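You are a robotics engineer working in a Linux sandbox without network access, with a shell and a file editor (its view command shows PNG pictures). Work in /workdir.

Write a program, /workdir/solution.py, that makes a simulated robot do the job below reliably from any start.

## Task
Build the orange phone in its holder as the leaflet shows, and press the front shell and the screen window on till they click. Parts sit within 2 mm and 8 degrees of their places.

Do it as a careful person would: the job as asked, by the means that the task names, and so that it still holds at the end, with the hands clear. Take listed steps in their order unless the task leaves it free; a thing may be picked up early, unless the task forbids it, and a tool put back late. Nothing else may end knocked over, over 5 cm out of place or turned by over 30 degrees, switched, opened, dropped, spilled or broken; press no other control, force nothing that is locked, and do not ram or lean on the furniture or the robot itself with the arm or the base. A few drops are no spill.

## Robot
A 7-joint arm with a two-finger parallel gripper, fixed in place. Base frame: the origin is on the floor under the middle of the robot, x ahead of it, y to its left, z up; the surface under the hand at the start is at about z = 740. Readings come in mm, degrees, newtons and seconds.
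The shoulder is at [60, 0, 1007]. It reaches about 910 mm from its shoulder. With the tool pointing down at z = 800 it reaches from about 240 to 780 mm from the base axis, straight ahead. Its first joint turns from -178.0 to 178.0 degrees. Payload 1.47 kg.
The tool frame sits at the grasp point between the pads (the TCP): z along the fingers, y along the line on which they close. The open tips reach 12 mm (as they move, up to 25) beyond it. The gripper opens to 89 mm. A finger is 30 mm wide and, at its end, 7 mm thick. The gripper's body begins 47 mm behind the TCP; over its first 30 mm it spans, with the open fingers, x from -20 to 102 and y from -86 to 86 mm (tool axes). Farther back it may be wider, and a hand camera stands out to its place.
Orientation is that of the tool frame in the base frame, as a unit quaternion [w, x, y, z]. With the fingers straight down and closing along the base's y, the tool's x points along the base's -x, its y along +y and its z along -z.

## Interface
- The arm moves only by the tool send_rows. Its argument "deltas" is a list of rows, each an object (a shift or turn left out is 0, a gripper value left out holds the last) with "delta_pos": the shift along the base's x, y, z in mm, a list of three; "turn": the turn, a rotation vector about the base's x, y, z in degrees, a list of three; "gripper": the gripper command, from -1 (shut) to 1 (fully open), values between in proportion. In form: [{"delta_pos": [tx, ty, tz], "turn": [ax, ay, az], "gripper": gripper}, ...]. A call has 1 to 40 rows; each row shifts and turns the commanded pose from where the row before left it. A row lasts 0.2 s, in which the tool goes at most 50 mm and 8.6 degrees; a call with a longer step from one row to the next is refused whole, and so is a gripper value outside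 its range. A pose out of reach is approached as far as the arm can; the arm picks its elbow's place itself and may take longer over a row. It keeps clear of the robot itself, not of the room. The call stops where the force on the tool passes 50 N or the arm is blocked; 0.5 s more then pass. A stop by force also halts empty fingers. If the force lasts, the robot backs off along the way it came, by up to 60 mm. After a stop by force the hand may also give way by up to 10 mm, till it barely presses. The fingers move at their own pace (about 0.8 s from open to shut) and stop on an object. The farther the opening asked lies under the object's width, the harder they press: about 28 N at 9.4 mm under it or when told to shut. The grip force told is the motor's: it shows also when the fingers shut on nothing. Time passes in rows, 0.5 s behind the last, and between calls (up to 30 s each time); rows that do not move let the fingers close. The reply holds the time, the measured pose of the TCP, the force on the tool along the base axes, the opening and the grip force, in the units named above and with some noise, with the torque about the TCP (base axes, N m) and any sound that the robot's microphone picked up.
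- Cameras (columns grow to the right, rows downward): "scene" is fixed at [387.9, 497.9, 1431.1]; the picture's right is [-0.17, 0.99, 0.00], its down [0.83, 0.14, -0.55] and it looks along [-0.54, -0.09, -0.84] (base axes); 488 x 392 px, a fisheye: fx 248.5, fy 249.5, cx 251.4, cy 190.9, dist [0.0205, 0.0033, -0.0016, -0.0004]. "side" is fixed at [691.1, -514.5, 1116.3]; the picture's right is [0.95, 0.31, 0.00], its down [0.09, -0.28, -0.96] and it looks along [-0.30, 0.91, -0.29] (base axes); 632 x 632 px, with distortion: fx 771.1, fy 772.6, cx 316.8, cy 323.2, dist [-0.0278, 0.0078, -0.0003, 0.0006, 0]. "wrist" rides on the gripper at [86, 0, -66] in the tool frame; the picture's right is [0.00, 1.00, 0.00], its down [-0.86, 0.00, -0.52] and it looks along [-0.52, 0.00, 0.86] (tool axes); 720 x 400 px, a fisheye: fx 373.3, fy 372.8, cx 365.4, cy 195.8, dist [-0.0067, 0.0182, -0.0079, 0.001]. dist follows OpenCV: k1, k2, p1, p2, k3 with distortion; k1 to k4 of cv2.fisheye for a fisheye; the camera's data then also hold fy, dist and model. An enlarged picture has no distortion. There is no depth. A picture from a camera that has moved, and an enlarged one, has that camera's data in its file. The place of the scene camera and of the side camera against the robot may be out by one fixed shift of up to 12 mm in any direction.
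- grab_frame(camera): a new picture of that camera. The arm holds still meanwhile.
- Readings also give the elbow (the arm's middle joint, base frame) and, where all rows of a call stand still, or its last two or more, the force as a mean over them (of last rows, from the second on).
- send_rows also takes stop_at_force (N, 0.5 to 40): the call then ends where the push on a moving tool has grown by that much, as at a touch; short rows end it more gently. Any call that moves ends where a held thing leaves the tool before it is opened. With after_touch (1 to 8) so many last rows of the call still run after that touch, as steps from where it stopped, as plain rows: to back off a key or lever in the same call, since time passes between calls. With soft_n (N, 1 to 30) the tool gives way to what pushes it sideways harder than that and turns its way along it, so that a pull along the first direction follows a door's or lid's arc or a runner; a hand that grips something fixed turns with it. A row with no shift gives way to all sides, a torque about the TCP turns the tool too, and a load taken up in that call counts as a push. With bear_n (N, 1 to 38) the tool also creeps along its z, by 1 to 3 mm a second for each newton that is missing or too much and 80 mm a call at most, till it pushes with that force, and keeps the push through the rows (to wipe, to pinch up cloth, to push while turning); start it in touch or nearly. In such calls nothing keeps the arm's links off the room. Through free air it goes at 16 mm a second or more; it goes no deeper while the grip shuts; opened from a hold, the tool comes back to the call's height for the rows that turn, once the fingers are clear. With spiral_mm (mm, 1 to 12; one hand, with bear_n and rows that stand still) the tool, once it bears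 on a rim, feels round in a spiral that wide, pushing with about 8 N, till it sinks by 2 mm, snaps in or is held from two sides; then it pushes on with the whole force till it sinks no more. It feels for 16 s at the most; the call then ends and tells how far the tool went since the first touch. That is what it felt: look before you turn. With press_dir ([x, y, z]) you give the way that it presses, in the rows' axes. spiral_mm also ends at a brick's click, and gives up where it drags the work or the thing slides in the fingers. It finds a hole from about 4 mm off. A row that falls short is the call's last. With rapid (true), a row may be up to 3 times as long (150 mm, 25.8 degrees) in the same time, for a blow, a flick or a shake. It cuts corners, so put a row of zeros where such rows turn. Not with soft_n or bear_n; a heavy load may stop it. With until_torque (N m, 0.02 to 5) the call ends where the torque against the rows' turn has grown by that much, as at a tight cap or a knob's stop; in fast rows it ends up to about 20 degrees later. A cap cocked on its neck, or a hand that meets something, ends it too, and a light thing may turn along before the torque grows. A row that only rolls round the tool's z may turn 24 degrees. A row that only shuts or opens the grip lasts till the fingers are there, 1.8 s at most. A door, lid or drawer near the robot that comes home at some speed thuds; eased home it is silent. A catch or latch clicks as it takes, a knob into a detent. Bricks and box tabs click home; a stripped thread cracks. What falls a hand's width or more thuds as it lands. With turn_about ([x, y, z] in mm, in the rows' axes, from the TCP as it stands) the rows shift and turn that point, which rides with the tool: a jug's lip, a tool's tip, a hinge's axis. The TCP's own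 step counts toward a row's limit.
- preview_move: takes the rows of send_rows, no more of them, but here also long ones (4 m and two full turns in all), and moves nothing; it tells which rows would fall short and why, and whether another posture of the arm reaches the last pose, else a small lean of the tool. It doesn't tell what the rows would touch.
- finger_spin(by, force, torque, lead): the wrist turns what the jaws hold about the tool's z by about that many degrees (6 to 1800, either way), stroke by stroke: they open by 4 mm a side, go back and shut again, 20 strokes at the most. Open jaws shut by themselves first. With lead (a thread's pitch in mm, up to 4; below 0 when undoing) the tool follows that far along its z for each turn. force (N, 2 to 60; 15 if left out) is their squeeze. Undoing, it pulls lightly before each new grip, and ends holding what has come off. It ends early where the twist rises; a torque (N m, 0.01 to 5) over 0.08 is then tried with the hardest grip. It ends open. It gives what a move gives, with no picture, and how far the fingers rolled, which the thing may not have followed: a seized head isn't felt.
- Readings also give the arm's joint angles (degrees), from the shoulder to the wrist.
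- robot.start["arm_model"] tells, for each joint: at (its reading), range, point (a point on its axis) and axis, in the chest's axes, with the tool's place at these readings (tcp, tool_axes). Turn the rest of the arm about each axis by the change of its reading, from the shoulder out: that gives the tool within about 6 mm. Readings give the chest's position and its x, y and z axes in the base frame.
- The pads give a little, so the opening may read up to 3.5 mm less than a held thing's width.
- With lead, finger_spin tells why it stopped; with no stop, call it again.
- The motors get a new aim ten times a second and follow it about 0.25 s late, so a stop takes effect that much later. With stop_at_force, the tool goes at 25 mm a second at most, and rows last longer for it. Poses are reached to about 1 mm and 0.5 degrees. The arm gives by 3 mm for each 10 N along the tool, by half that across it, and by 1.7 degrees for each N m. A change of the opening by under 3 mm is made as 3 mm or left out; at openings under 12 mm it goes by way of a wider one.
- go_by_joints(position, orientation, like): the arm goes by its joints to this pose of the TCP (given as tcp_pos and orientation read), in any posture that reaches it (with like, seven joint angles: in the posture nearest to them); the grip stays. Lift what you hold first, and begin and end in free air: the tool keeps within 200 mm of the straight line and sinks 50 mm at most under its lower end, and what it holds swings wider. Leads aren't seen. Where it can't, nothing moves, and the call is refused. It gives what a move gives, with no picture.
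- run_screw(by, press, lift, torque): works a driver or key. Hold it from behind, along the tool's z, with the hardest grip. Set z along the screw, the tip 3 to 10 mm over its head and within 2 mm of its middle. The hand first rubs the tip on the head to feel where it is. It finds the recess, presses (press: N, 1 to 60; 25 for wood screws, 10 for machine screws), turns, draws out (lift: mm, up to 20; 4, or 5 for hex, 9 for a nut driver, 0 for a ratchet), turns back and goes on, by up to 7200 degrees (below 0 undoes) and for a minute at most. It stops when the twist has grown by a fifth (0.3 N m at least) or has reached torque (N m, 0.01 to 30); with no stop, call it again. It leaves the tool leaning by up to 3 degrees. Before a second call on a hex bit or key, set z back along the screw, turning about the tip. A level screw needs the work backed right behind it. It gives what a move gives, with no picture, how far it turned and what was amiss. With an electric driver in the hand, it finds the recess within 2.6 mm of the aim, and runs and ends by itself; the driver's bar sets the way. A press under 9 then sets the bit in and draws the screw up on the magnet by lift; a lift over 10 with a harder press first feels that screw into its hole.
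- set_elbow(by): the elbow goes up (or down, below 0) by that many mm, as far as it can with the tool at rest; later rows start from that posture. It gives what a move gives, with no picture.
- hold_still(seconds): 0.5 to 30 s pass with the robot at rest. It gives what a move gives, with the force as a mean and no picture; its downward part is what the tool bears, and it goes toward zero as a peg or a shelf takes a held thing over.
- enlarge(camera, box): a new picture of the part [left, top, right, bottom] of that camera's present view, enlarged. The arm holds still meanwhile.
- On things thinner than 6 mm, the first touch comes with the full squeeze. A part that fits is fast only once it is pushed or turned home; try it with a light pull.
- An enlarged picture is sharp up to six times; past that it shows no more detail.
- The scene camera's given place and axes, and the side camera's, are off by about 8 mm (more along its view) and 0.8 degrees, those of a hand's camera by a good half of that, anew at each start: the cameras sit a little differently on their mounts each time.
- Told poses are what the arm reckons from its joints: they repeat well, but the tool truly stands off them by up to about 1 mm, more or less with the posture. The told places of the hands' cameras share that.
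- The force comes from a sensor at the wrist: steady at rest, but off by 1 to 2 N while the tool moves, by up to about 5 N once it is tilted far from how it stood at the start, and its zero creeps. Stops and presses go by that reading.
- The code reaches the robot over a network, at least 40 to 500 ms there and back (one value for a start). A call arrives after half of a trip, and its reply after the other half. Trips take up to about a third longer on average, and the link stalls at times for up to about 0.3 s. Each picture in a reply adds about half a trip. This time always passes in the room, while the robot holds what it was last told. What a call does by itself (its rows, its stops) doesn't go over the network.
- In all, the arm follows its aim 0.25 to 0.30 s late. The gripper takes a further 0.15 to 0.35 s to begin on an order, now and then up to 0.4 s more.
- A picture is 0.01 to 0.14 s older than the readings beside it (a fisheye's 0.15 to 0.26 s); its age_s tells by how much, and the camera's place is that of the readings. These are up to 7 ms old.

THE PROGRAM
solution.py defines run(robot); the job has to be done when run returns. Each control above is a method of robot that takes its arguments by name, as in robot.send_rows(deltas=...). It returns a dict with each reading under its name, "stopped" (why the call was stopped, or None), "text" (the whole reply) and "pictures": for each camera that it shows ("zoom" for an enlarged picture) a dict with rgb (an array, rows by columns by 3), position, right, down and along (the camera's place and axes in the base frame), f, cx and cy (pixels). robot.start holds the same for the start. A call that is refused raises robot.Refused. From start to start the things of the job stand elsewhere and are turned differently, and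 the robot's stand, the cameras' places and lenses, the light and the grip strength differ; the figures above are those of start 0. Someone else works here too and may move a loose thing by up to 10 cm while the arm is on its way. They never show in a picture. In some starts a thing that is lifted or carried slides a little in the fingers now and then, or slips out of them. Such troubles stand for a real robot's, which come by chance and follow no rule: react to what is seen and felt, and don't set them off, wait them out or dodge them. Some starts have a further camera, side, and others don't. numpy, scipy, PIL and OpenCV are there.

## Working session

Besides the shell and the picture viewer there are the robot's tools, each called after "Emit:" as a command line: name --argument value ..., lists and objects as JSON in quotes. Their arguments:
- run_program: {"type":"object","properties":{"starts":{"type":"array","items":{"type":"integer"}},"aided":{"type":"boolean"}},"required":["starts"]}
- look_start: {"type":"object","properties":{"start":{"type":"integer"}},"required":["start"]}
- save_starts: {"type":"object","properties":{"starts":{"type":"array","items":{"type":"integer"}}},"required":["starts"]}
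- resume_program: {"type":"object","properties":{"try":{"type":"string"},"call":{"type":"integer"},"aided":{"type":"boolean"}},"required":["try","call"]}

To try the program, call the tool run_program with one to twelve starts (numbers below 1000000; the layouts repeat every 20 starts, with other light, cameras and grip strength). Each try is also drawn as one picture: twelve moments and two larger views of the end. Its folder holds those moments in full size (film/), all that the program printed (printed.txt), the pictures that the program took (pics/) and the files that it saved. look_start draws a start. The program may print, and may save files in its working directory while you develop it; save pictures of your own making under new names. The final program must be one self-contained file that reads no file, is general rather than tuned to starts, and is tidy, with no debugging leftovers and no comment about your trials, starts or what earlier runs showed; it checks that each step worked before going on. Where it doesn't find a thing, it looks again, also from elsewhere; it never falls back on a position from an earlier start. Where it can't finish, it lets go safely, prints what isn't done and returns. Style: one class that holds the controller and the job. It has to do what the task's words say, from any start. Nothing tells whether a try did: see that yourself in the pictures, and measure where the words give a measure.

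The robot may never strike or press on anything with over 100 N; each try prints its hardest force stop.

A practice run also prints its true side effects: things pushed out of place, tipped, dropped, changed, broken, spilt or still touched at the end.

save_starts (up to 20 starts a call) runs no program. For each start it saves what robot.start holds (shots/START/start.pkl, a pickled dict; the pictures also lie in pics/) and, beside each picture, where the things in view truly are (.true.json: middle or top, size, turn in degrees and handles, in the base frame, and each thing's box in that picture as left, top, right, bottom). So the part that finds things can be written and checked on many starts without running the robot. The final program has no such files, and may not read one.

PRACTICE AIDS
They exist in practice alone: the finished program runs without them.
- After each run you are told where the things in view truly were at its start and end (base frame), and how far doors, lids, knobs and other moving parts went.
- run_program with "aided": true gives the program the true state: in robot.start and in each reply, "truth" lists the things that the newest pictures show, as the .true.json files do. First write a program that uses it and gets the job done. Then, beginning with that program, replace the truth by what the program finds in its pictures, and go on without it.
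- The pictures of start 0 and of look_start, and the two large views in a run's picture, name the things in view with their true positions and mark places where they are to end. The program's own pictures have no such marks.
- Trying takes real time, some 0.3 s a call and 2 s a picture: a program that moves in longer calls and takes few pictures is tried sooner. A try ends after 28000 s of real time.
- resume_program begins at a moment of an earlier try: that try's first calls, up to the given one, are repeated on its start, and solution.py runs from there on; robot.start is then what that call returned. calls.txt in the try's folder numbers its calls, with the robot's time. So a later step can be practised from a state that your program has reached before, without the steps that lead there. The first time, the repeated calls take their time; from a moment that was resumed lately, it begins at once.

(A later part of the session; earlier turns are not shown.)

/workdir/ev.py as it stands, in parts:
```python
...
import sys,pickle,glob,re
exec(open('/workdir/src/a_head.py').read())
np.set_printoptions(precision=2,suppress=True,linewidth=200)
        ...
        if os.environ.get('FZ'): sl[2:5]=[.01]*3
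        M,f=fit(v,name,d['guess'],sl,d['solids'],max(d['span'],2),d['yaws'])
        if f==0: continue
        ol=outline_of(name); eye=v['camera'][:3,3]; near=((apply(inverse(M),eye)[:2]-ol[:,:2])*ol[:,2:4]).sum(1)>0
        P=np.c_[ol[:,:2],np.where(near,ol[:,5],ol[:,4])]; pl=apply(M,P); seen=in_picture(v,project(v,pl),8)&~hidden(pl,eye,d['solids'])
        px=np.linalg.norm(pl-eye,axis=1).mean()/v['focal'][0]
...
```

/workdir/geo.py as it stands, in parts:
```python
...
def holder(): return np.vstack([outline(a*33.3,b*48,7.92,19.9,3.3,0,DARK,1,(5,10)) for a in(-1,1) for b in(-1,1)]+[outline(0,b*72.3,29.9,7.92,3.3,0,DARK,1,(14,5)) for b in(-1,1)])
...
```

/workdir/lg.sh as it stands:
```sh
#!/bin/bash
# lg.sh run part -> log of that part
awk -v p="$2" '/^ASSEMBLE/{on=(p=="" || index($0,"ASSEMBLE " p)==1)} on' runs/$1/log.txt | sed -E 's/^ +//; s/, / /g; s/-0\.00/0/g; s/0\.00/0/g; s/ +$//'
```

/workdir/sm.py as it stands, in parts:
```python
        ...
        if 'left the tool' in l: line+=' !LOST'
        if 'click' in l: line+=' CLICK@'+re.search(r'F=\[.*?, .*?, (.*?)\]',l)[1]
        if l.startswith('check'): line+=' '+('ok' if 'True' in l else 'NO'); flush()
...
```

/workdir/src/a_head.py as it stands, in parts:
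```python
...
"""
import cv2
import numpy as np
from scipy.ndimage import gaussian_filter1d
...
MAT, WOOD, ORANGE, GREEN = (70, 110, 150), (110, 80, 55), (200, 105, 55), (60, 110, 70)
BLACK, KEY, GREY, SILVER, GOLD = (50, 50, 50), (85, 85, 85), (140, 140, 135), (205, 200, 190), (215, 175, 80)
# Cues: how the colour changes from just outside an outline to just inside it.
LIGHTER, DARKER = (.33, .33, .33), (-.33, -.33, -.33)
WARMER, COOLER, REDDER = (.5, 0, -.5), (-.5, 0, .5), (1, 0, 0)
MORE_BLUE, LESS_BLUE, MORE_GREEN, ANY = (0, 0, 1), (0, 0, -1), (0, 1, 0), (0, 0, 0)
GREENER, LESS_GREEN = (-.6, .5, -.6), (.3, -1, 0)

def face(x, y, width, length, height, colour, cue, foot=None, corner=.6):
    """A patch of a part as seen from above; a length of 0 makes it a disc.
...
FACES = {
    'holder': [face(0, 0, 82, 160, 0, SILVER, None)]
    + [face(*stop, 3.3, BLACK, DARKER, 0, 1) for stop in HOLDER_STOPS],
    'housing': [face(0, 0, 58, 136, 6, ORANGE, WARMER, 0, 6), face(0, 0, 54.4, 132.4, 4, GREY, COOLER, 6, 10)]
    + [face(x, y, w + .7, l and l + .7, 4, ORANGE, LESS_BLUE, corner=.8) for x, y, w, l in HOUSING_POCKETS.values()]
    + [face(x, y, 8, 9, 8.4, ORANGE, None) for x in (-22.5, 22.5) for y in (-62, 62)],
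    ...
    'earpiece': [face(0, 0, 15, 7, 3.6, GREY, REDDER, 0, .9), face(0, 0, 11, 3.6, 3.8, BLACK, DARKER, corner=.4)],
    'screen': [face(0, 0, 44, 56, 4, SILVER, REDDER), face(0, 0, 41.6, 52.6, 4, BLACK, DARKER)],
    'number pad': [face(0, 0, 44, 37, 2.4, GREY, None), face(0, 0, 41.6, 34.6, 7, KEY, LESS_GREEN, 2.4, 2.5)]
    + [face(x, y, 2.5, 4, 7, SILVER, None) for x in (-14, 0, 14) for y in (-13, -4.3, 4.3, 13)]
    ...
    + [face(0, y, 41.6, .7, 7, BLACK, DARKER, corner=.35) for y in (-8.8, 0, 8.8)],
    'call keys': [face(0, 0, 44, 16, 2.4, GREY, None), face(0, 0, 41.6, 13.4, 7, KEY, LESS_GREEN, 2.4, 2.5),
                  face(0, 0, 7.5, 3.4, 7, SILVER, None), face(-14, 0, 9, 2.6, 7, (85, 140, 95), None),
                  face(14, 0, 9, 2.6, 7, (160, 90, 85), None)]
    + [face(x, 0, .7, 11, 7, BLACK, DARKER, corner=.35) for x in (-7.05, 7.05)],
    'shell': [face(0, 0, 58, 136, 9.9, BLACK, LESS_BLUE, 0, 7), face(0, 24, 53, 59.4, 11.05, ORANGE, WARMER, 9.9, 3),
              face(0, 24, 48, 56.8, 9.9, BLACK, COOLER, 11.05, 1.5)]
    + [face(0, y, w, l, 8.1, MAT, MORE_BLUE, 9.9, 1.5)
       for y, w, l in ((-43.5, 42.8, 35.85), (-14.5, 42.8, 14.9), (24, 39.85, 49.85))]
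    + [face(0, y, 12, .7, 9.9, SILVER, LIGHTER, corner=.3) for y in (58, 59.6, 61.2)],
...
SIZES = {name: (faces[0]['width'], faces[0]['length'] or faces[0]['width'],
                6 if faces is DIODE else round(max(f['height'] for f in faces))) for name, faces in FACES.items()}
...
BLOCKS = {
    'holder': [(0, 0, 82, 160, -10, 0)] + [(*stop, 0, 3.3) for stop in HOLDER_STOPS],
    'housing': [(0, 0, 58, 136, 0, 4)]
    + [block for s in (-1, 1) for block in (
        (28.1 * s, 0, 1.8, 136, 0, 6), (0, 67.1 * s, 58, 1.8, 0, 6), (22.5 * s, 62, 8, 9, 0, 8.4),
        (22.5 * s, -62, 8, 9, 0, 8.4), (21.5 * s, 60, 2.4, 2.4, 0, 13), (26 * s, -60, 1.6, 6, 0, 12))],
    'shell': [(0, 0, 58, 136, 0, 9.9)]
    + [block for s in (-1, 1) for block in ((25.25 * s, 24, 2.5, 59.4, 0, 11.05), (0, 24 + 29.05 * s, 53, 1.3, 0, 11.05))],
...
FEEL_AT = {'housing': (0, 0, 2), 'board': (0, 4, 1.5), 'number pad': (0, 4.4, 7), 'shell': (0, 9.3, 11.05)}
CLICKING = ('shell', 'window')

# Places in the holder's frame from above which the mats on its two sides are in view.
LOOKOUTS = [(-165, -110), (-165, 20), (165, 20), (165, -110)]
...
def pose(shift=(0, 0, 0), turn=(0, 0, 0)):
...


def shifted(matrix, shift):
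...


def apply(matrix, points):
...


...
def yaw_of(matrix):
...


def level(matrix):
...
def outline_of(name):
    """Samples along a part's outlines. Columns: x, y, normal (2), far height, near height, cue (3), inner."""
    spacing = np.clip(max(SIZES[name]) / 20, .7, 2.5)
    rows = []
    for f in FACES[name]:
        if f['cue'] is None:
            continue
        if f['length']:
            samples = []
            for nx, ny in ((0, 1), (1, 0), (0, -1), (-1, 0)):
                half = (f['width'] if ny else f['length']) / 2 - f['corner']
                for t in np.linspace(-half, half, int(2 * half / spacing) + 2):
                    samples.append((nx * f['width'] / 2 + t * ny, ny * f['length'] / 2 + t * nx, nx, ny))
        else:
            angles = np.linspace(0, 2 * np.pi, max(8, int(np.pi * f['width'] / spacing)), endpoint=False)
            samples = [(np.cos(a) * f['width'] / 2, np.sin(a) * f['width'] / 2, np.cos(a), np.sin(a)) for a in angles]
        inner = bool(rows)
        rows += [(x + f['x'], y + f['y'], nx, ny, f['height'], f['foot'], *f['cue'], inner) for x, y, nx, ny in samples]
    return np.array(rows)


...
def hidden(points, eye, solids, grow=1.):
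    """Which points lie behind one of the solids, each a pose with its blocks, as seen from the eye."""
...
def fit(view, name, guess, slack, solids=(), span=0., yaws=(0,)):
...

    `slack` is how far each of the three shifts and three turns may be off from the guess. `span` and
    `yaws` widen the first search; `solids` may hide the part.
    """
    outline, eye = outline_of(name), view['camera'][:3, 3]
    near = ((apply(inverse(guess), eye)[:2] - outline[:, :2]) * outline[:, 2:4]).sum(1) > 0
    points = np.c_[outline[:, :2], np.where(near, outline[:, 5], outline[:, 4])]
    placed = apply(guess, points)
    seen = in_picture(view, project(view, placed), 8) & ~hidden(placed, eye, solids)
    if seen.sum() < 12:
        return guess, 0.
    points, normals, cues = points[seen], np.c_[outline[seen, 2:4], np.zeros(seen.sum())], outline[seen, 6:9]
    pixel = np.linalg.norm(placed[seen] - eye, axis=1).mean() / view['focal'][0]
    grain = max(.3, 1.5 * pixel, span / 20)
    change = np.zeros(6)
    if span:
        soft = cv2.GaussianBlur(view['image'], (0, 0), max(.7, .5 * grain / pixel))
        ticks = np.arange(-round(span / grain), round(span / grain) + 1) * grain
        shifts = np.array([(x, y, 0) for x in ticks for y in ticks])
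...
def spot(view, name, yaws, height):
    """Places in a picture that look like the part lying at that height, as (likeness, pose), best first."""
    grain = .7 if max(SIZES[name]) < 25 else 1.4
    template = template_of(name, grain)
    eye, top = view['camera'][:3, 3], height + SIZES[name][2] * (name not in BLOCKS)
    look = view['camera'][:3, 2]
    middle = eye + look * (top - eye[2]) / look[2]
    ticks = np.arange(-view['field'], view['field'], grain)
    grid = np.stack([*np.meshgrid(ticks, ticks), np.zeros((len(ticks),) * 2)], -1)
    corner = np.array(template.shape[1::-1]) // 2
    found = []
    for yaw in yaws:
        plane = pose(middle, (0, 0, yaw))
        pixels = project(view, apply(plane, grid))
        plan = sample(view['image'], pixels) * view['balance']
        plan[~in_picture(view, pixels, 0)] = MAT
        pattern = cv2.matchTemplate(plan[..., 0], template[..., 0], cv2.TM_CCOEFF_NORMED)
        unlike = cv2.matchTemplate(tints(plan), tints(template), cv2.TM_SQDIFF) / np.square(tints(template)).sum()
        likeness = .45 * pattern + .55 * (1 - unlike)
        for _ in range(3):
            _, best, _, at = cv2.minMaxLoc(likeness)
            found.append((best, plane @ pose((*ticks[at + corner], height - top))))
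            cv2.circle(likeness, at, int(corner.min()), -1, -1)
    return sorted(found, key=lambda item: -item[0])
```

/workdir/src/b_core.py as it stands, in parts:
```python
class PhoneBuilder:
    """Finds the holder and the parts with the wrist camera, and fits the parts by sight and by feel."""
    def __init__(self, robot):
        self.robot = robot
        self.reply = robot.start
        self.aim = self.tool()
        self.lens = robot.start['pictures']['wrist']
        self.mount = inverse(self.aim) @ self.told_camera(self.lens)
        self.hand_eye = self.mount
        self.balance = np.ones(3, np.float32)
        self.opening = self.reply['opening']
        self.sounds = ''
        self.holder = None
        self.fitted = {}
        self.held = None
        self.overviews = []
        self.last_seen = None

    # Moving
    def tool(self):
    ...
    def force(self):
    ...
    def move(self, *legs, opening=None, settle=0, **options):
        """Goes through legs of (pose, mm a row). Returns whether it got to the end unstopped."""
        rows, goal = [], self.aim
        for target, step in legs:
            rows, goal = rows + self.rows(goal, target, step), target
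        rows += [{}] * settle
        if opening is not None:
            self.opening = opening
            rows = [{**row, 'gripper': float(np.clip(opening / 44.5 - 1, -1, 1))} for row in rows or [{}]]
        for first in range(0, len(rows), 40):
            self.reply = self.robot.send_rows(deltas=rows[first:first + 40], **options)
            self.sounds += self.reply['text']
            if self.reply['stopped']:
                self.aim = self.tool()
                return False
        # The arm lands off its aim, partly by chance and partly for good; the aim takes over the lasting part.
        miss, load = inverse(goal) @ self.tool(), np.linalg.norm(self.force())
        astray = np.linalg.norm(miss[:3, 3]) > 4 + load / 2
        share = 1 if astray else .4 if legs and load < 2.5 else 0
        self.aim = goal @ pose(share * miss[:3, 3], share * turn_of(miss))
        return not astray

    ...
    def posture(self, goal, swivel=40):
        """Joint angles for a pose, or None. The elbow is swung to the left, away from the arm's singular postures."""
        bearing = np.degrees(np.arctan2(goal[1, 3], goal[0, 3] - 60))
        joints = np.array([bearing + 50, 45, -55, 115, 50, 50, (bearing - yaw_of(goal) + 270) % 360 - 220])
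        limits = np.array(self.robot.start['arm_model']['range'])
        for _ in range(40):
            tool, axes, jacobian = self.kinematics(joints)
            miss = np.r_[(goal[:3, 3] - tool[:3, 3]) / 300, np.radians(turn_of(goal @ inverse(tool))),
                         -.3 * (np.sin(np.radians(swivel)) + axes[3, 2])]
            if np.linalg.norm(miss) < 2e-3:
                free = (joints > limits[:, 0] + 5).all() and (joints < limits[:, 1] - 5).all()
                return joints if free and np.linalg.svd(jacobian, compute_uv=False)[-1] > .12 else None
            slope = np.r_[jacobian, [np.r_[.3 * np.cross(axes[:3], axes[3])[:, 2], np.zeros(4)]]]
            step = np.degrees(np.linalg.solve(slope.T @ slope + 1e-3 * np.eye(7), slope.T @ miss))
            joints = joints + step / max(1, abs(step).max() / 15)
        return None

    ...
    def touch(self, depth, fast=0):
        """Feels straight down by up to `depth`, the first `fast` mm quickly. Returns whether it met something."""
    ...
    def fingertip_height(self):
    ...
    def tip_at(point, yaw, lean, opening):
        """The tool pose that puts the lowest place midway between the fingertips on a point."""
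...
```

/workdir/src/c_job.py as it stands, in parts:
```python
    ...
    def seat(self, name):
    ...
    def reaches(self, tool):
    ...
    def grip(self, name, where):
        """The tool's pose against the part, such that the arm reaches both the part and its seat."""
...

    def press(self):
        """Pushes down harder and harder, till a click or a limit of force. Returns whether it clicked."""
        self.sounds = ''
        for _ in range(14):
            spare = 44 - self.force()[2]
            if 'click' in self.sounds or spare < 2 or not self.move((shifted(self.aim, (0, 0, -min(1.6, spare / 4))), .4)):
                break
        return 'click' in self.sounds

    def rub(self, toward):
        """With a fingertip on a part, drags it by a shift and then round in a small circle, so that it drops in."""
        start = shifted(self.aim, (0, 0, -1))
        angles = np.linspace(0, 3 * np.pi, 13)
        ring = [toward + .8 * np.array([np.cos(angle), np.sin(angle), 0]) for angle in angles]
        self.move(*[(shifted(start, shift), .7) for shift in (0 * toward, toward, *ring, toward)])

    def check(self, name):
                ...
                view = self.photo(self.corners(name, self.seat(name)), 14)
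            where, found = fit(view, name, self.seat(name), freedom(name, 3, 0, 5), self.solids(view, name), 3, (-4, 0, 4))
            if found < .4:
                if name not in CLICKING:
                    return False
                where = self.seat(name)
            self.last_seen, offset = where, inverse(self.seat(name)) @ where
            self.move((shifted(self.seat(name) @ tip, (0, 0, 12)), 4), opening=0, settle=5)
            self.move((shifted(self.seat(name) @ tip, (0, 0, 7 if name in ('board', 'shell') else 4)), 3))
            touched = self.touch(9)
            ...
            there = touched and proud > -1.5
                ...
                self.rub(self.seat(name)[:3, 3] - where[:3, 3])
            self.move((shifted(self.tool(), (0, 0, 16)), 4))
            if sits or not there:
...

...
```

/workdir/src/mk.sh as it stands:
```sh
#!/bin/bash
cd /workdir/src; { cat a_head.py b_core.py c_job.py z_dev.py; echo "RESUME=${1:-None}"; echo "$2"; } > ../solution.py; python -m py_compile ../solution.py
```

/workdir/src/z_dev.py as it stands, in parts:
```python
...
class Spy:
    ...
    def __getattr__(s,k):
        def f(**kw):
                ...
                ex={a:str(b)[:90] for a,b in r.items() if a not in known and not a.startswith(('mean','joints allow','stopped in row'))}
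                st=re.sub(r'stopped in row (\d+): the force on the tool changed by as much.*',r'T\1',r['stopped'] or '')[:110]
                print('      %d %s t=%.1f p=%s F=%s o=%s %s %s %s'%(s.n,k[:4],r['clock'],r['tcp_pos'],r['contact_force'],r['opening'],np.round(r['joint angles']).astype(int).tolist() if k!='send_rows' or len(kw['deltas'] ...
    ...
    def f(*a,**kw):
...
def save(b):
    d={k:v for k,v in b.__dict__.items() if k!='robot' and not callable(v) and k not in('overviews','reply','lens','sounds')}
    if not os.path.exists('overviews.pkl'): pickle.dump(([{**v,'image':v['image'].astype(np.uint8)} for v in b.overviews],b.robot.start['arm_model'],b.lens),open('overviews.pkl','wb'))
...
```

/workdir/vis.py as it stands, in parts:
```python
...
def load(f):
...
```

View /workdir/v/a.png

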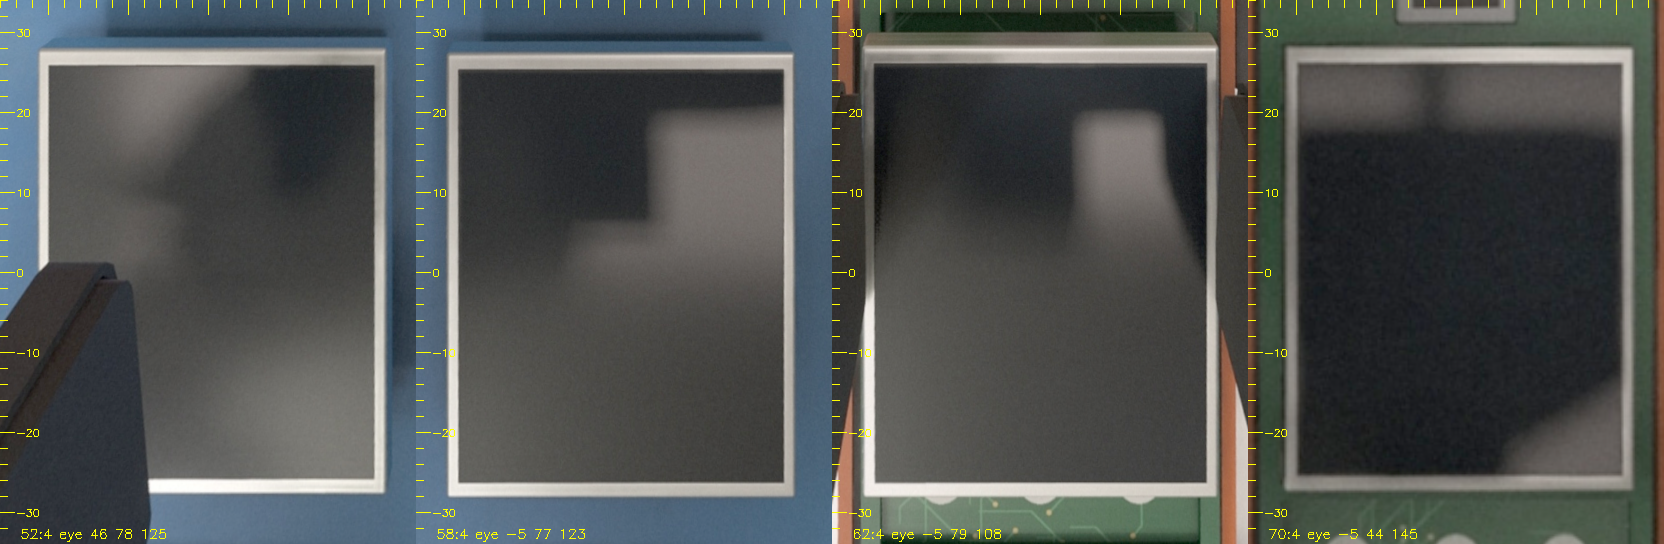

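```bash
cd /workdir/src && python - <<'E'
def sub(fn,a,b,n=1):
    s=open(fn).read(); assert s.count(a)>=1,(fn,a); open(fn,'w').write(s.replace(a,b,n))
h='a_head.py'
sub(h,"face(0, 0, 44, 56, 4, SILVER, REDDER), face(0, 0, 41.6, 52.6, 4, BLACK, DARKER)","face(0, 0, 43.25, 55.3, 4, SILVER, REDDER), face(0, 0, 40.75, 51.6, 4, BLACK, DARKER)")
sub(h,"face(0, 0, 44, 37, 2.4, GREY, None), face(0, 0, 41.6, 34.6, 7, KEY, LESS_GREEN, 2.4, 2.5)","face(0, 0, 44, 37, 2.1, GREY, REDDER, 0, 1.5), face(0, 0, 41.45, 34.4, 7, KEY, DARKER, 2.4, 2.5)")
sub(h,"""face(0, 0, 44, 16, 2.4, GREY, None), face(0, 0, 41.6, 13.4, 7, KEY, LESS_GREEN, 2.4, 2.5),
                  face(0, 0, 7.5, 3.4, 7, SILVER, None), face(-14, 0, 9, 2.6, 7, (85, 140, 95), None),
                  face(14, 0, 9, 2.6, 7, (160, 90, 85), None)]""","""face(0, 0, 44, 16, 2.1, GREY, REDDER, 0, 1.5), face(0, 0, 41.45, 13.4, 7, KEY, DARKER, 2.4, 2.5),
                  face(-2.1, 0, 4.3, 0, 7, SILVER, LIGHTER), face(-2.1, 0, 2.6, 0, 7, KEY, DARKER),
                  face(2.3, 0, 3.4, 4.2, 7, GREY, None), face(-14, 0, 9, 2.6, 7, (85, 140, 95), None),
                  face(14, 0, 9, 2.6, 7, (160, 90, 85), None)]""")
sub(h,"""    + [face(0, y, w, l, 8.1, MAT, MORE_BLUE, 9.9, 1.5)
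       for y, w, l in ((-43.5, 42.8, 35.85), (-14.5, 42.8, 14.9), (24, 39.85, 49.85))]""","""    + [face(0, y, w, l, 9.9, MAT, None) for y, w, l in ((-43.5, 42.8, 35.85), (-14.5, 42.8, 14.9), (24, 39.85, 49.85))]""")
sub(h,"face(0, 0, 58, 136, 9.9, BLACK, LESS_BLUE, 0, 7)","face(0, 0, 57.8, 135.8, 9.9, BLACK, LESS_BLUE, 0, 7)")
sub(h,"""    'shell': [(0, 0, 58, 136, 0, 9.9)]""","""    'number pad': [(0, 0, 44, 37, 0, 2.4), (0, 0, 41.45, 34.4, 0, 7)],
    'call keys': [(0, 0, 44, 16, 0, 2.4), (0, 0, 41.45, 13.4, 0, 7)],
    'shell': [(0, 0, 58, 136, 0, 9.9)]""")
sub(h,"""~hidden(placed, eye, solids)
""","""~hidden(placed, eye, solids)
    seen &= ~hidden(placed, eye, [(guess, BLOCKS.get(name, []))], -.3)
""")
sub(h,"height + SIZES[name][2] * (name not in BLOCKS)","height + np.median([f['height'] for f in FACES[name]])")
sub(h,"max(8, int(np.pi * f['width'] / spacing))","max(12, int(np.pi * f['width'] / spacing))")
sub(h,"LIGHTER, DARKER","LIGHTER, DARKER")
sub(h,"""MORE_BLUE, LESS_BLUE, MORE_GREEN, ANY = (0, 0, 1), (0, 0, -1), (0, 1, 0), (0, 0, 0)
GREENER, LESS_GREEN = (-.6, .5, -.6), (.3, -1, 0)""","""LESS_BLUE, MORE_GREEN, GREENER, ANY = (0, 0, -1), (0, 1, 0), (-.6, .5, -.6), (0, 0, 0)""")
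sub('../ev.py',"&~hidden(pl,eye,d['solids'])","&~hidden(pl,eye,d['solids'])&~hidden(pl,eye,[(M,BLOCKS.get(name,[]))],-.3)")
sub('../ev.py',"max(d['span'],2)","max(d['span'],float(os.environ.get('SP',2)))")
E
cd ..; for p in screen "number pad" "call keys" shell housing; do echo $p; SP=4 FZ=1 NF=7 python ev.py "$p" 019_start{22,27,34,38} | cut -c1-260; done
cat > src/t_grip.py <<'E'
exec(open('/workdir/src/a_head.py').read()+open('/workdir/src/b_core.py').read()+open('/workdir/src/c_job.py').read())
import pickle,types
np.set_printoptions(precision=0,suppress=True,linewidth=200)
s=pickle.load(open('/workdir/shots/14/start.pkl','rb')); b=PhoneBuilder(types.SimpleNamespace(start=s))
H=pickle.load(open('/workdir/src/holders.pkl','rb'))
if __name__=='__main__':
  print(s['arm_model']['range'])
  b.holder=level(H[14]); b.holder[2,3]=750
  for yaw,p in((148,(-119,30,-1)),(180,(0,0,9)),(-32,(-119,30,-1))):
    for lean in (-20,-10,0,10,20):
        t=b.holder@b.tip_at(p,yaw,lean,58); print(yaw,lean,b.reaches(t),b.posture(t),b.posture(t,10))
E
python src/t_grip.py
```

```text
screen
PICK1 f [0.85 0.97 0.74 0.94] dz [ 0. -0. -0. -0.] ['22#59', '27#58', '34#63', '38#66']
     0: n-0.02/27 f-0.06/32 | 1: n+0.02/36 f-0.01/44
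INSERT1 f [0.87 0.73 0.77 0.89] dz [ 0.  0.  0. -0.] ['22#60', '27#59', '34#64', '38#67']
     0: n+0.03/27 f+0.02/40 | 1: n+0.01/31 f+0.05/43
CHECK1 f [0.91 0.99 0.97 0.94] dz [0. 0. 0. 0.] ['22#68', '27#67', '34#72', '38#75']
     0: n-0.04/37 f+0.08/27 | 1: n-0.07/36 f+0.05/26
number pad
PICK1 f [0.7  0.73 0.72 0.69] dz [-0. -0. -0. -0.] ['22#75', '27#77', '34#82', '38#82']
     0: n+0.02/11 f-0.01/16 | 1: n-0.14/13 f-0.11/3 | 14: n+0.02/11 f-0.12/12 | 15: n+0.02/12 f-0.13/11 | 16: n-0.01/16 f-0.10/17 | 17: n-0.05/17 f-0.06/16 | 18: n-0.10/17 f-0.02/16
INSERT1 f [0.56 0.7  0.71 0.71] dz [-0. -0.  0.  0.] ['22#76', '27#78', '34#83', '38#83']
     0: n+0.08/19 f+0.06/13 | 1: n-0.09/15 f-0.00/0 | 14: n-0.04/11 f-0.09/7 | 15: n-0.04/1 f-0.07/0 | 16: n-0.02/22 f-0.07/23 | 17: n-0.04/18 f-0.06/18 | 18: n-0.06/17 f-0.02/16
CHECK1 f [0.66 0.73 0.72 0.74] dz [-0. -0. -0. -0.] ['22#84', '27#86', '34#91', '38#91']
     0: f+0.04/17 | 1: n-0.08/14 f-0.22/6 | 14: n+0.05/7 f-0.03/4 | 15: n+0.04/7 f-0.02/6 | 16: n+0.15/12 f-0.11/10 | 17: n+0.04/10 f-0.02/9 | 18: n-0.06/10 f+0.06/8
call keys
PICK1 f [0.72 0.75 0.77 0.75] dz [ 0. -0.  0. -0.] ['22#94', '27#102', '34#98', '38#98']
     0: n+0.02/11 f+0.01/14 | 1: n-0.13/14 f-0.01/1 | 2: n-0.03/27 f-0.05/27 | 3: n+0.03/25 f+0.02/26 | 7: n+0.01/10 f-0.15/9 | 8: n-0.03/11 f-0.12/9
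INSERT1 f [0.7  0.72 0.72 0.78] dz [ 0.  0. -0.  0.] ['22#95', '27#103', '34#99', '38#99']
     0: n+0.03/9 | 1: n-0.14/11 f+0.02/3 | 2: n-0.01/28 f-0.05/29 | 3: n+0.04/26 f+0.00/27 | 7: n+0.01/8 f-0.11/8 | 8: n-0.04/7 f-0.08/8
CHECK1 f [0.49 0.63 0.52 0.59] dz [ 0. -0.  0. -0.] ['22#101', '27#109', '34#108', '38#105']
     0: f+0.05/15 | 1: n-0.02/12 f-0.01/4 | 2: n+0.08/29 f-0.16/30 | 3: n+0.12/26 f-0.14/29 | 7: n-0.02/7 f-0.16/7 | 8: n-0.01/6 f-0.11/7
shell
PICK1 f [0.9  0.67] dz [-0.   -0.01] ['27#119', '38#115']
     0: n+0.15/8 f-0.09/10 | 1: n+0.03/12 f-0.11/10 | 2: n-0.05/12 f-0.17/10 | 6: n-0.00/48 f-0.00/34 | 7: n-0.03/49 f+0.03/34 | 8: n-0.06/49 f+0.05/33
INSERT1 f [0.9  0.85 0.85 0.52 0.74 0.76 0.91 0.75 0.63 0.95 0.93 0.65] dz [-0.    0.    0.    0.    0.01  0.   -0.01  0.01 -0.    0.01  0.    0.01] ['27#120', '27#156', '27#180', '27#204']
     0: n+0.19/38 f+0.05/38 | 1: n-0.02/11 f+0.07/10 | 2: n-0.04/11 f-0.03/8 | 6: n+0.03/46 f-0.02/36 | 7: n+0.02/46 f-0.01/38 | 8: n+0.01/48 f-0.01/38
CHECK1 f [0.46 0.86 0.85 0.87 0.86 0.87 0.46 0.9  0.89 0.89 0.88 0.88] dz [ 0.   -0.   -0.   -0.   -0.   -0.    0.   -0.01 -0.01 -0.01 -0.01 -0.01] ['27#140', '27#164', '27#188', '27#212']
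     0: n+0.08/4 f-0.09/22 | 1: n-0.19/11 f-0.03/10 | 2: n-0.01/12 f-0.14/9 | 6: n+0.06/35 f-0.00/28 | 7: n+0.05/36 f-0.00/28 | 8: n+0.04/37 f+0.01/29
housing
PICK1 f [0.88 0.79 0.86 0.78] dz [-0.   -0.01 -0.01 -0.01] ['22#15', '27#15', '34#15', '38#23']
     0: n-0.65/0 f-0.11/12 | 1: n-0.65/0 f-0.10/7 | 2: n-0.06/10 f-0.11/14 | 3: n+0.02/12 f-0.13/17 | 4: n-0.24/12 f-0.07/16 | 5: n+0.02/10 f-0.08/15 | 6: n-0.31/12 f-0.03/17
INSERT1 f [0.71 0.85 0.81 0.83] dz [-0.01 -0.   -0.   -0.01] ['22#16', '27#16', '34#16', '38#24']
     0: n-0.48/4 f-0.07/13 | 1: n-0.52/0 f-0.01/5 | 2: n+0.10/10 f-0.06/13 | 3: n+0.06/14 f-0.14/17 | 4: n-0.05/13 f-0.14/13 | 5: n+0.02/13 f-0.14/17 | 6: n-0.05/13 f-0.05/19
CHECK1 f [0.95 0.95 1.   0.96] dz [-0.01 -0.01 -0.01 -0.01] ['22#22', '27#22', '34#22', '38#30']
     0: f-0.14/9 | 1: f-0.09/9 | 2: n+0.05/14 f-0.10/14 | 3: n+0.00/14 f-0.03/17 | 4: n-0.05/14 f-0.09/14 | 5: n+0.04/12 f-0.02/13 | 6: n+0.01/14 f-0.02/14
INSERT*1 f [0.79 0.98 0.88 0.87] dz [ 0. -0. -0. -0.] ['22#35', '27#35', '34#35', '38#43']
     0: n-0.02/8 f+0.03/7 | 1: n-0.02/7 | 7: n+0.17/2 f-0.03/3 | 8: n+0.23/2 f-0.06/8
CHECK*1 f [0.86 0.85 0.99 0.97] dz [-0. -0. -0. -0.] ['22#37', '27#37', '34#41', '38#45']
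     0: f-0.10/7 | 1: f-0.03/7
[[-175.0, 175.0], [-116.0, 118.0], [-175.0, 175.0], [-3.0, 181.0], [-175.0, 175.0], [-95.0, 178.0], [-175.0, 175.0]]
148 -20 False None [  60.   29.  -22.  124.    3.   11. -154.]
148 -10 False None [  56.   31.  -20.  115.   12.   27. -164.]
148 0 False None [  54.   33.  -19.  108.   15.   41. -167.]
148 10 False None [  50.   37.  -17.   99.   17.   56. -168.]
148 20 False None [  45.   44.  -14.   85.   17.   72. -169.]
180 -20 False None None
180 -10 False None None
180 0 False None None
180 10 False None None
180 20 False None None
-32 -20 True [ 68.  57. -50.  83.  45.  83.  -4.] [ 45.  44. -14.  85.  17.  72.  11.]
-32 -10 True [ 78.  52. -55.  97.  48.  68.  -6.] [ 50.  37. -17.  99.  17.  56.  12.]
-32 0 True [ 84.  50. -57. 105.  51.  55.  -8.] [ 54.  33. -19. 108.  15.  41.  13.]
-32 10 True [ 90.  49. -58. 111.  57.  42. -12.] [ 56.  31. -20. 115.  12.  27.  16.]
-32 20 True [ 96.  49. -58. 118.  67.  29. -17.] [ 60.  29. -22. 124.   3.  11.  26.]
```

```bash
cd /workdir && ./lg.sh 019_start38 shell | awk '/^INSERT/{on=1} on{print} /^INSPECT/{if(on)exit}' | grep -v -E "fit#.*(holder|housing)" | cut -c1-110 | awk 'NR<=34 || NR>=62' | head -80
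```

```text
INSERT shell
fit#116 shell f=0.74 d=[0.14 0.11 -0.01] [0 0 0.04] at [-118.91 37.82 22.00] [0 -0.05 1.15]
fit#117 shell f=0.96 d=[0 -0.06 -0.42] [-0.04 0.02 -0.03] at [-118.91 37.75 21.58] [-0.04 -0.03 1.12]
269 send t=574.6 p=[461.7 333.7 798.5] F=[0.1 0.1 0.4] o=58.0 [98 38 -60 122 56 40 -43]
fit#118 shell f=0.60 d=[0.01 0 -0.01] [0 0 -0.03] at [0.50 0.31 21.54] [0.20 0.02 -0.14]
fit#119 shell f=0.84 d=[-0.02 -0.07 -0.43] [-0.01 -0.03 -0.01] at [0.48 0.24 21.10] [0.18 -0.01 -0.15]
272 send t=576.6 p=[461.4 333.8 793.7] F=[-0.4 -0.2 0.7] o=58.0
273 send t=578.5 p=[461.6 333.9 790.6] F=[-0.1 0.0 0.2] o=58.0
274 send t=582.5 p=[461.7 334.0 784.0] F=[0.0 0.4 0.6] o=58.0  T17
touch True part-seat [0.01 0.03 1.67] [0.11 0.06 -0.01]
insert True
RELEASE shell
275 send t=583.8 p=[461.7 333.9 784.0] F=[-0.2 0.2 0.1] o=61.5
276 send t=585.3 p=[461.8 333.8 802.1] F=[-0.1 -0.2 0.3] o=61.5
CHECK shell
state 276
277 send t=588.7 p=[470.0 342.6 805.3] F=[-0.3 -0.1 0.0] o=88.5 [92 43 -60 110 46 55 -35]
fit#124 shell f=0.49 d=[-0.20 -0.12 0] [0 0 -0.17] at [-0.13 -0.01 6.00] [0 0 -0.24]
279 send t=591.0 p=[469.5 341.6 802.6] F=[-0.2 0.2 0.4] o=0.0
280 send t=592.1 p=[469.7 341.2 798.5] F=[0.0 -0.3 0.0] o=0.0
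281 send t=595.7 p=[469.5 341.6 792.7] F=[-0.1 -0.1 0.9] o=0.0  T15
touch True tip 18.37 proud 1.33
282 send t=597.4 p=[469.7 341.7 792.6] F=[-0.1 0.1 2.7] o=0.0
283 send t=599.1 p=[469.9 341.8 792.3] F=[-1.4 -0.6 7.0] o=0.0
284 send t=600.8 p=[470.0 341.8 792.2] F=[-2.2 -1.1 9.2] o=0.0
285 send t=602.5 p=[470.0 341.7 792.1] F=[-2.7 -1.6 11.3] o=0.0
286 send t=604.2 p=[470.1 341.7 791.9] F=[-4.6 -2.5 15.1] o=0.0
287 send t=605.9 p=[470.2 341.6 791.8] F=[-4.0 -1.7 16.6] o=0.0
288 send t=607.6 p=[470.3 341.6 791.6] F=[-5.4 -3.9 21.2] o=0.0
289 send t=609.3 p=[470.3 341.5 791.6] F=[-4.8 -3.2 22.1] o=0.0
290 send t=611.0 p=[470.3 341.5 791.3] F=[-7.3 -4.6 24.5] o=0.0   {'heard': 'snap'}
291 send t=612.7 p=[470.4 341.5 791.2] F=[-8.8 -5.4 29.1] o=0.0
292 send t=614.4 p=[470.4 341.5 791.2] F=[-9.9 -5.7 31.0] o=0.0
293 send t=616.1 p=[470.4 341.5 791.1] F=[-10.7 -6.0 33.2] o=0.0
317 send t=664.8 p=[470.2 341.6 791.2] F=[-13.3 -7.4 37.5] o=0.0
318 send t=666.5 p=[470.2 341.6 791.1] F=[-13.9 -7.6 39.7] o=0.0
press False
319 send t=668.9 p=[469.7 341.5 795.3] F=[-0.4 -0.1 0.4] o=0.0   {'heard': 'pop'}
320 send t=672.0 p=[470.1 341.7 792.4] F=[0.0 -0.6 1.4] o=0.0  T12
touch True tip 18.03 proud 0.99
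RUB [0.37 0.19 0]
321 send t=676.5 p=[470.4 342.1 792.3] F=[-0.6 0.0 2.8] o=0.0 [89 42 -56 110 44 54 -34]
322 send t=678.2 p=[470.4 342.0 808.8] F=[-0.3 -0.2 0.3] o=0.0
323 send t=681.9 p=[469.7 341.6 805.4] F=[-0.4 -0.1 0.1] o=88.8 [90 40 -57 110 42 53 -33]
fit#130 shell f=0.43 d=[0.02 -0.35 0] [0 0 -0.02] at [0.08 -0.25 6.00] [0 0 -0.09]
325 send t=684.1 p=[469.3 341.9 802.7] F=[-0.2 -0.1 0.2] o=0.0
326 send t=685.2 p=[469.5 341.9 797.9] F=[0.0 -0.1 0.3] o=0.0
327 send t=689.4 p=[469.6 341.7 792.5] F=[-0.3 -0.2 1.4] o=0.0  T17
touch True tip 18.20 proud 1.16
328 send t=691.1 p=[469.7 341.8 792.4] F=[-0.3 0.0 3.0] o=0.0
329 send t=692.8 p=[469.9 342.1 792.2] F=[-1.3 -0.6 6.8] o=0.0
330 send t=694.5 p=[469.9 342.1 792.1] F=[-0.3 -0.4 8.1] o=0.0
331 send t=696.2 p=[469.8 342.1 792.1] F=[-1.8 -1.5 11.9] o=0.0
332 send t=697.9 p=[469.9 342.1 792.0] F=[-2.2 -1.9 14.1] o=0.0
333 send t=699.5 p=[470.0 342.0 791.9] F=[-3.1 -2.3 15.8] o=0.0
334 send t=701.2 p=[470.0 342.1 791.7] F=[-4.7 -3.1 20.0] o=0.0
335 send t=703.0 p=[470.1 342.1 791.6] F=[-5.3 -3.6 21.8] o=0.0
336 send t=704.6 p=[470.1 342.2 791.6] F=[-6.1 -3.9 23.9] o=0.0   {'heard': 'snap'}
337 send t=706.3 p=[470.2 342.1 791.4] F=[-7.8 -4.8 28.3] o=0.0
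338 send t=708.0 p=[470.3 342.2 791.4] F=[-9.5 -6.2 30.8] o=0.0
339 send t=709.7 p=[470.3 342.2 791.4] F=[-9.1 -5.2 32.1] o=0.0
340 send t=711.4 p=[470.3 342.2 791.3] F=[-10.7 -5.9 36.1] o=0.0
341 send t=713.1 p=[470.3 342.2 791.2] F=[-11.4 -6.1 38.1] o=0.0
press False
342 send t=715.6 p=[469.9 341.7 795.6] F=[-0.2 0.0 0.3] o=0.0
343 send t=718.9 p=[470.3 341.8 791.3] F=[-0.4 0.1 2.2] o=0.0
touch False tip 16.82 proud -0.22
RUB [0.24 0.26 0]
344 send t=723.4 p=[470.3 341.8 791.1] F=[-1.2 -0.2 5.0] o=0.0 [88 41 -54 110 42 52 -32]
345 send t=725.1 p=[469.9 341.7 807.2] F=[-0.2 0.1 0.4] o=0.0
346 send t=728.8 p=[470.3 341.6 805.0] F=[-0.3 -0.2 0.3] o=88.8 [89 40 -56 110 42 53 -33]
fit#133 shell f=0.64 d=[0.06 0.37 -0.01] [0 0 0.07] at [0.13 0.47 5.99] [0 0 0]
348 send t=731.1 p=[469.4 341.7 803.7] F=[-0.4 -0.3 0.5] o=0.0
349 send t=732.2 p=[469.5 342.1 798.1] F=[-0.6 0.0 0.3] o=0.0
350 send t=737.0 p=[469.2 341.8 791.2] F=[-0.4 -0.4 1.1] o=0.0  T19
touch True tip 16.78 proud -0.26
351 send t=738.7 p=[469.2 341.8 791.1] F=[-0.7 -0.4 2.8] o=0.0
352 send t=740.4 p=[469.3 341.8 790.9] F=[-2.6 -1.5 7.2] o=0.0
353 send t=742.0 p=[469.3 341.9 790.8] F=[-3.5 -1.9 9.1] o=0.0
354 send t=743.7 p=[469.3 342.1 790.7] F=[-5.3 -2.8 13.4] o=0.0
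```

```bash
cd /workdir/src && python - <<'E'
def sub(fn,a,b,n=1):
    s=open(fn).read(); assert s.count(a)>=1,(fn,a); open(fn,'w').write(s.replace(a,b,n))
b='b_core.py'; c='c_job.py'
sub(b,"        self.sounds = ''\n","        self.clicked = False\n")
sub(b,"            self.sounds += self.reply['text']\n","""            for sound in re.findall('snap|click|pop', self.reply.get('heard', '')):
                self.clicked = sound != 'pop'
""")
sub('a_head.py',"import cv2\n","import re\n\nimport cv2\n")
sub(b,"> 4 + load / 2","> 4 + load")
sub(b,"(bearing - yaw_of(goal) + 270) % 360 - 220])","bearing - yaw_of(goal) - 130 + 180])")
sub(b,"bearing - yaw_of(goal) - 130 + 180])","bearing - yaw_of(goal) - 310])")
sub(b,"""                free = (joints""","""                joints[6] = (joints[6] + 180) % 360 - 180
                free = (joints""")
s=open(c).read()
i=s.index("    def press(self):"); j=s.index("    def rub(self")
s=s[:i]+'''    def press(self):
        """Pushes down harder and harder, giving way sideways, till just past the click or to a limit of force."""
        zero, self.clicked = self.force() * (1, 1, 0), False
        for _ in range(16):
            push, last = self.force() - zero, self.clicked
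            spare = 43 - np.linalg.norm(self.force())
            step = (*np.clip(.3 * push[:2], -1.5, 1.5), -min(2.5, spare / 3.5))
            if spare < 2 or not self.move((shifted(self.aim, step), .6)) or last:
                break

    def feel(self, tip, point):
        """Comes down on a point from just above it. Returns how far above it the fingertips met something."""
        self.move((tip, 3), settle=1)
        return self.fingertip_height() - point[2] if self.touch(self.fingertip_height() - point[2] + 4) else -np.inf

'''+s[j:]
i=s.index("            self.move((shifted(self.seat(name) @ tip, (0, 0, 7"); j=s.index("            self.move((shifted(self.tool(), (0, 0, 16)), 4))")
s=s[:i]+'''            over, top = shifted(self.seat(name) @ tip, (0, 0, 7 if name in ('board', 'shell') else 4)), apply(self.seat(name), point)
            proud = self.feel(over, top)
            there = proud > -1.5
            if name in CLICKING and there and proud < 2.4:
                self.press()
                proud = self.feel(over, top)
            sits = there and proud < .65 and (self.clicked or attempt > 1 if name in CLICKING else abs(offset[:2, 3]).max() < 1.3)
            if sits:
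                self.fitted[name] = offset
            elif there and attempt < 3:
                self.rub(self.seat(name)[:3, 3] - where[:3, 3])
'''+s[j:]
s=s.replace("        self.last_seen = None\n        for _ in range(6):","        self.last_seen = None\n        for _ in range(ATTEMPTS):")
open(c,'w').write(s)
sub('a_head.py',"CLICKING = ('shell', 'window')\n","CLICKING = ('shell', 'window')\nATTEMPTS = 6\n")
sub('z_dev.py',"r['stopped'] or '')[:110]","r['stopped'] or '')[:330]")
sub('z_dev.py',"'lens','sounds')","'lens')")
sub('../sm.py',"if 'click' in l: line+=' CLICK@'+re.search","if 'heard' in l: line+=' '+re.search(r\"'heard': '(.*?)'\",l)[1].upper()+'@'+re.search")
E
grep -n "bearing - yaw_of" b_core.py; cat > t_grip2.py <<'E'
exec(open('/workdir/src/t_grip.py').read().split("if __name__")[0])
for L in sorted(H):
    b.holder=level(H[L]); b.holder[2,3]=750; b.fitted={'housing':np.eye(4)}; out=[]
    for n,p in(('housing',(-215,50,-4)),('shell',(-119,32,-4))):
        r=''
        for yaw in range(-180,180,15):
            g=b.grip(n,b.holder@pose(p,(0,0,yaw))); r+='-' if g is None else 'o' if g[1,0]>0 else 'F'
        out.append(r)
    print(L,b.holder[:2,3],round(yaw_of(b.holder)),*out)
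E
python t_grip2.py
```

```text
74:        joints = np.array([bearing + 50, 45, -55, 115, 50, 50, bearing - yaw_of(goal) - 310])
0 [464. 259.] -45 ooooooooooooooooooooooFF oooooooooooooooooooooFFo
1 [461. 260.] -45 ooooooooooooooooooooooFF oooooooooooooooooooooFFo
2 [494. 234.] -45 ooooooooooooooooooooooFF oooooooooooooooooooooFFo
3 [636. 300.] -45 oooooooooooooooooooooooF ooooooooooooooooooooooFF
4 [465. -89.] -90 ooooooooooooooooooooooFF oooooooooooooooooooooFFo
5 [ 457. -147.] -91 ooooooooooooooooooooooFo oooooooooooooooooooooFoo
6 [ 460. -186.] -90 oooooooooooooooooooooFFo ooooooooooooooooooooFFoo
7 [640. 229.] -45 ooooooooooooooooooooooFF ooooooooooooooooooooooFo
8 [460. -95.] -90 ooooooooooooooooooooooFF oooooooooooooooooooooFFo
9 [533. 253.] -45 oooooooooooooooooooooooF ooooooooooooooooooooooFo
10 [638. 294.] -46 oooooooooooooooooooooooF ooooooooooooooooooooooFF
11 [493. 233.] -45 ooooooooooooooooooooooFF oooooooooooooooooooooFFo
12 [527. 337.] -45 FooooooooooooooooooooooF oooooooooooooooooooooooF
13 [565. 229.] -45 ooooooooooooooooooooooFo oooooooooooooooooooooFFo
14 [569. 225.] -45 ooooooooooooooooooooooFo oooooooooooooooooooooFFo
15 [566. 155.] -45 oooooooooooooooooooooFFo ooooooooooooooooooooFFoo
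16 [526. 332.] -45 FooooooooooooooooooooooF oooooooooooooooooooooooF
17 [532. 190.] -45 ooooooooooooooooooooooFo oooooooooooooooooooooFoo
18 [462. 328.] -45 Fooooooooooooooooooooooo ooooooooooooooooooooooFF
19 [416. 303.] -45 oooooooooooooooooooooooF ooooooooooooooooooooooFF
```

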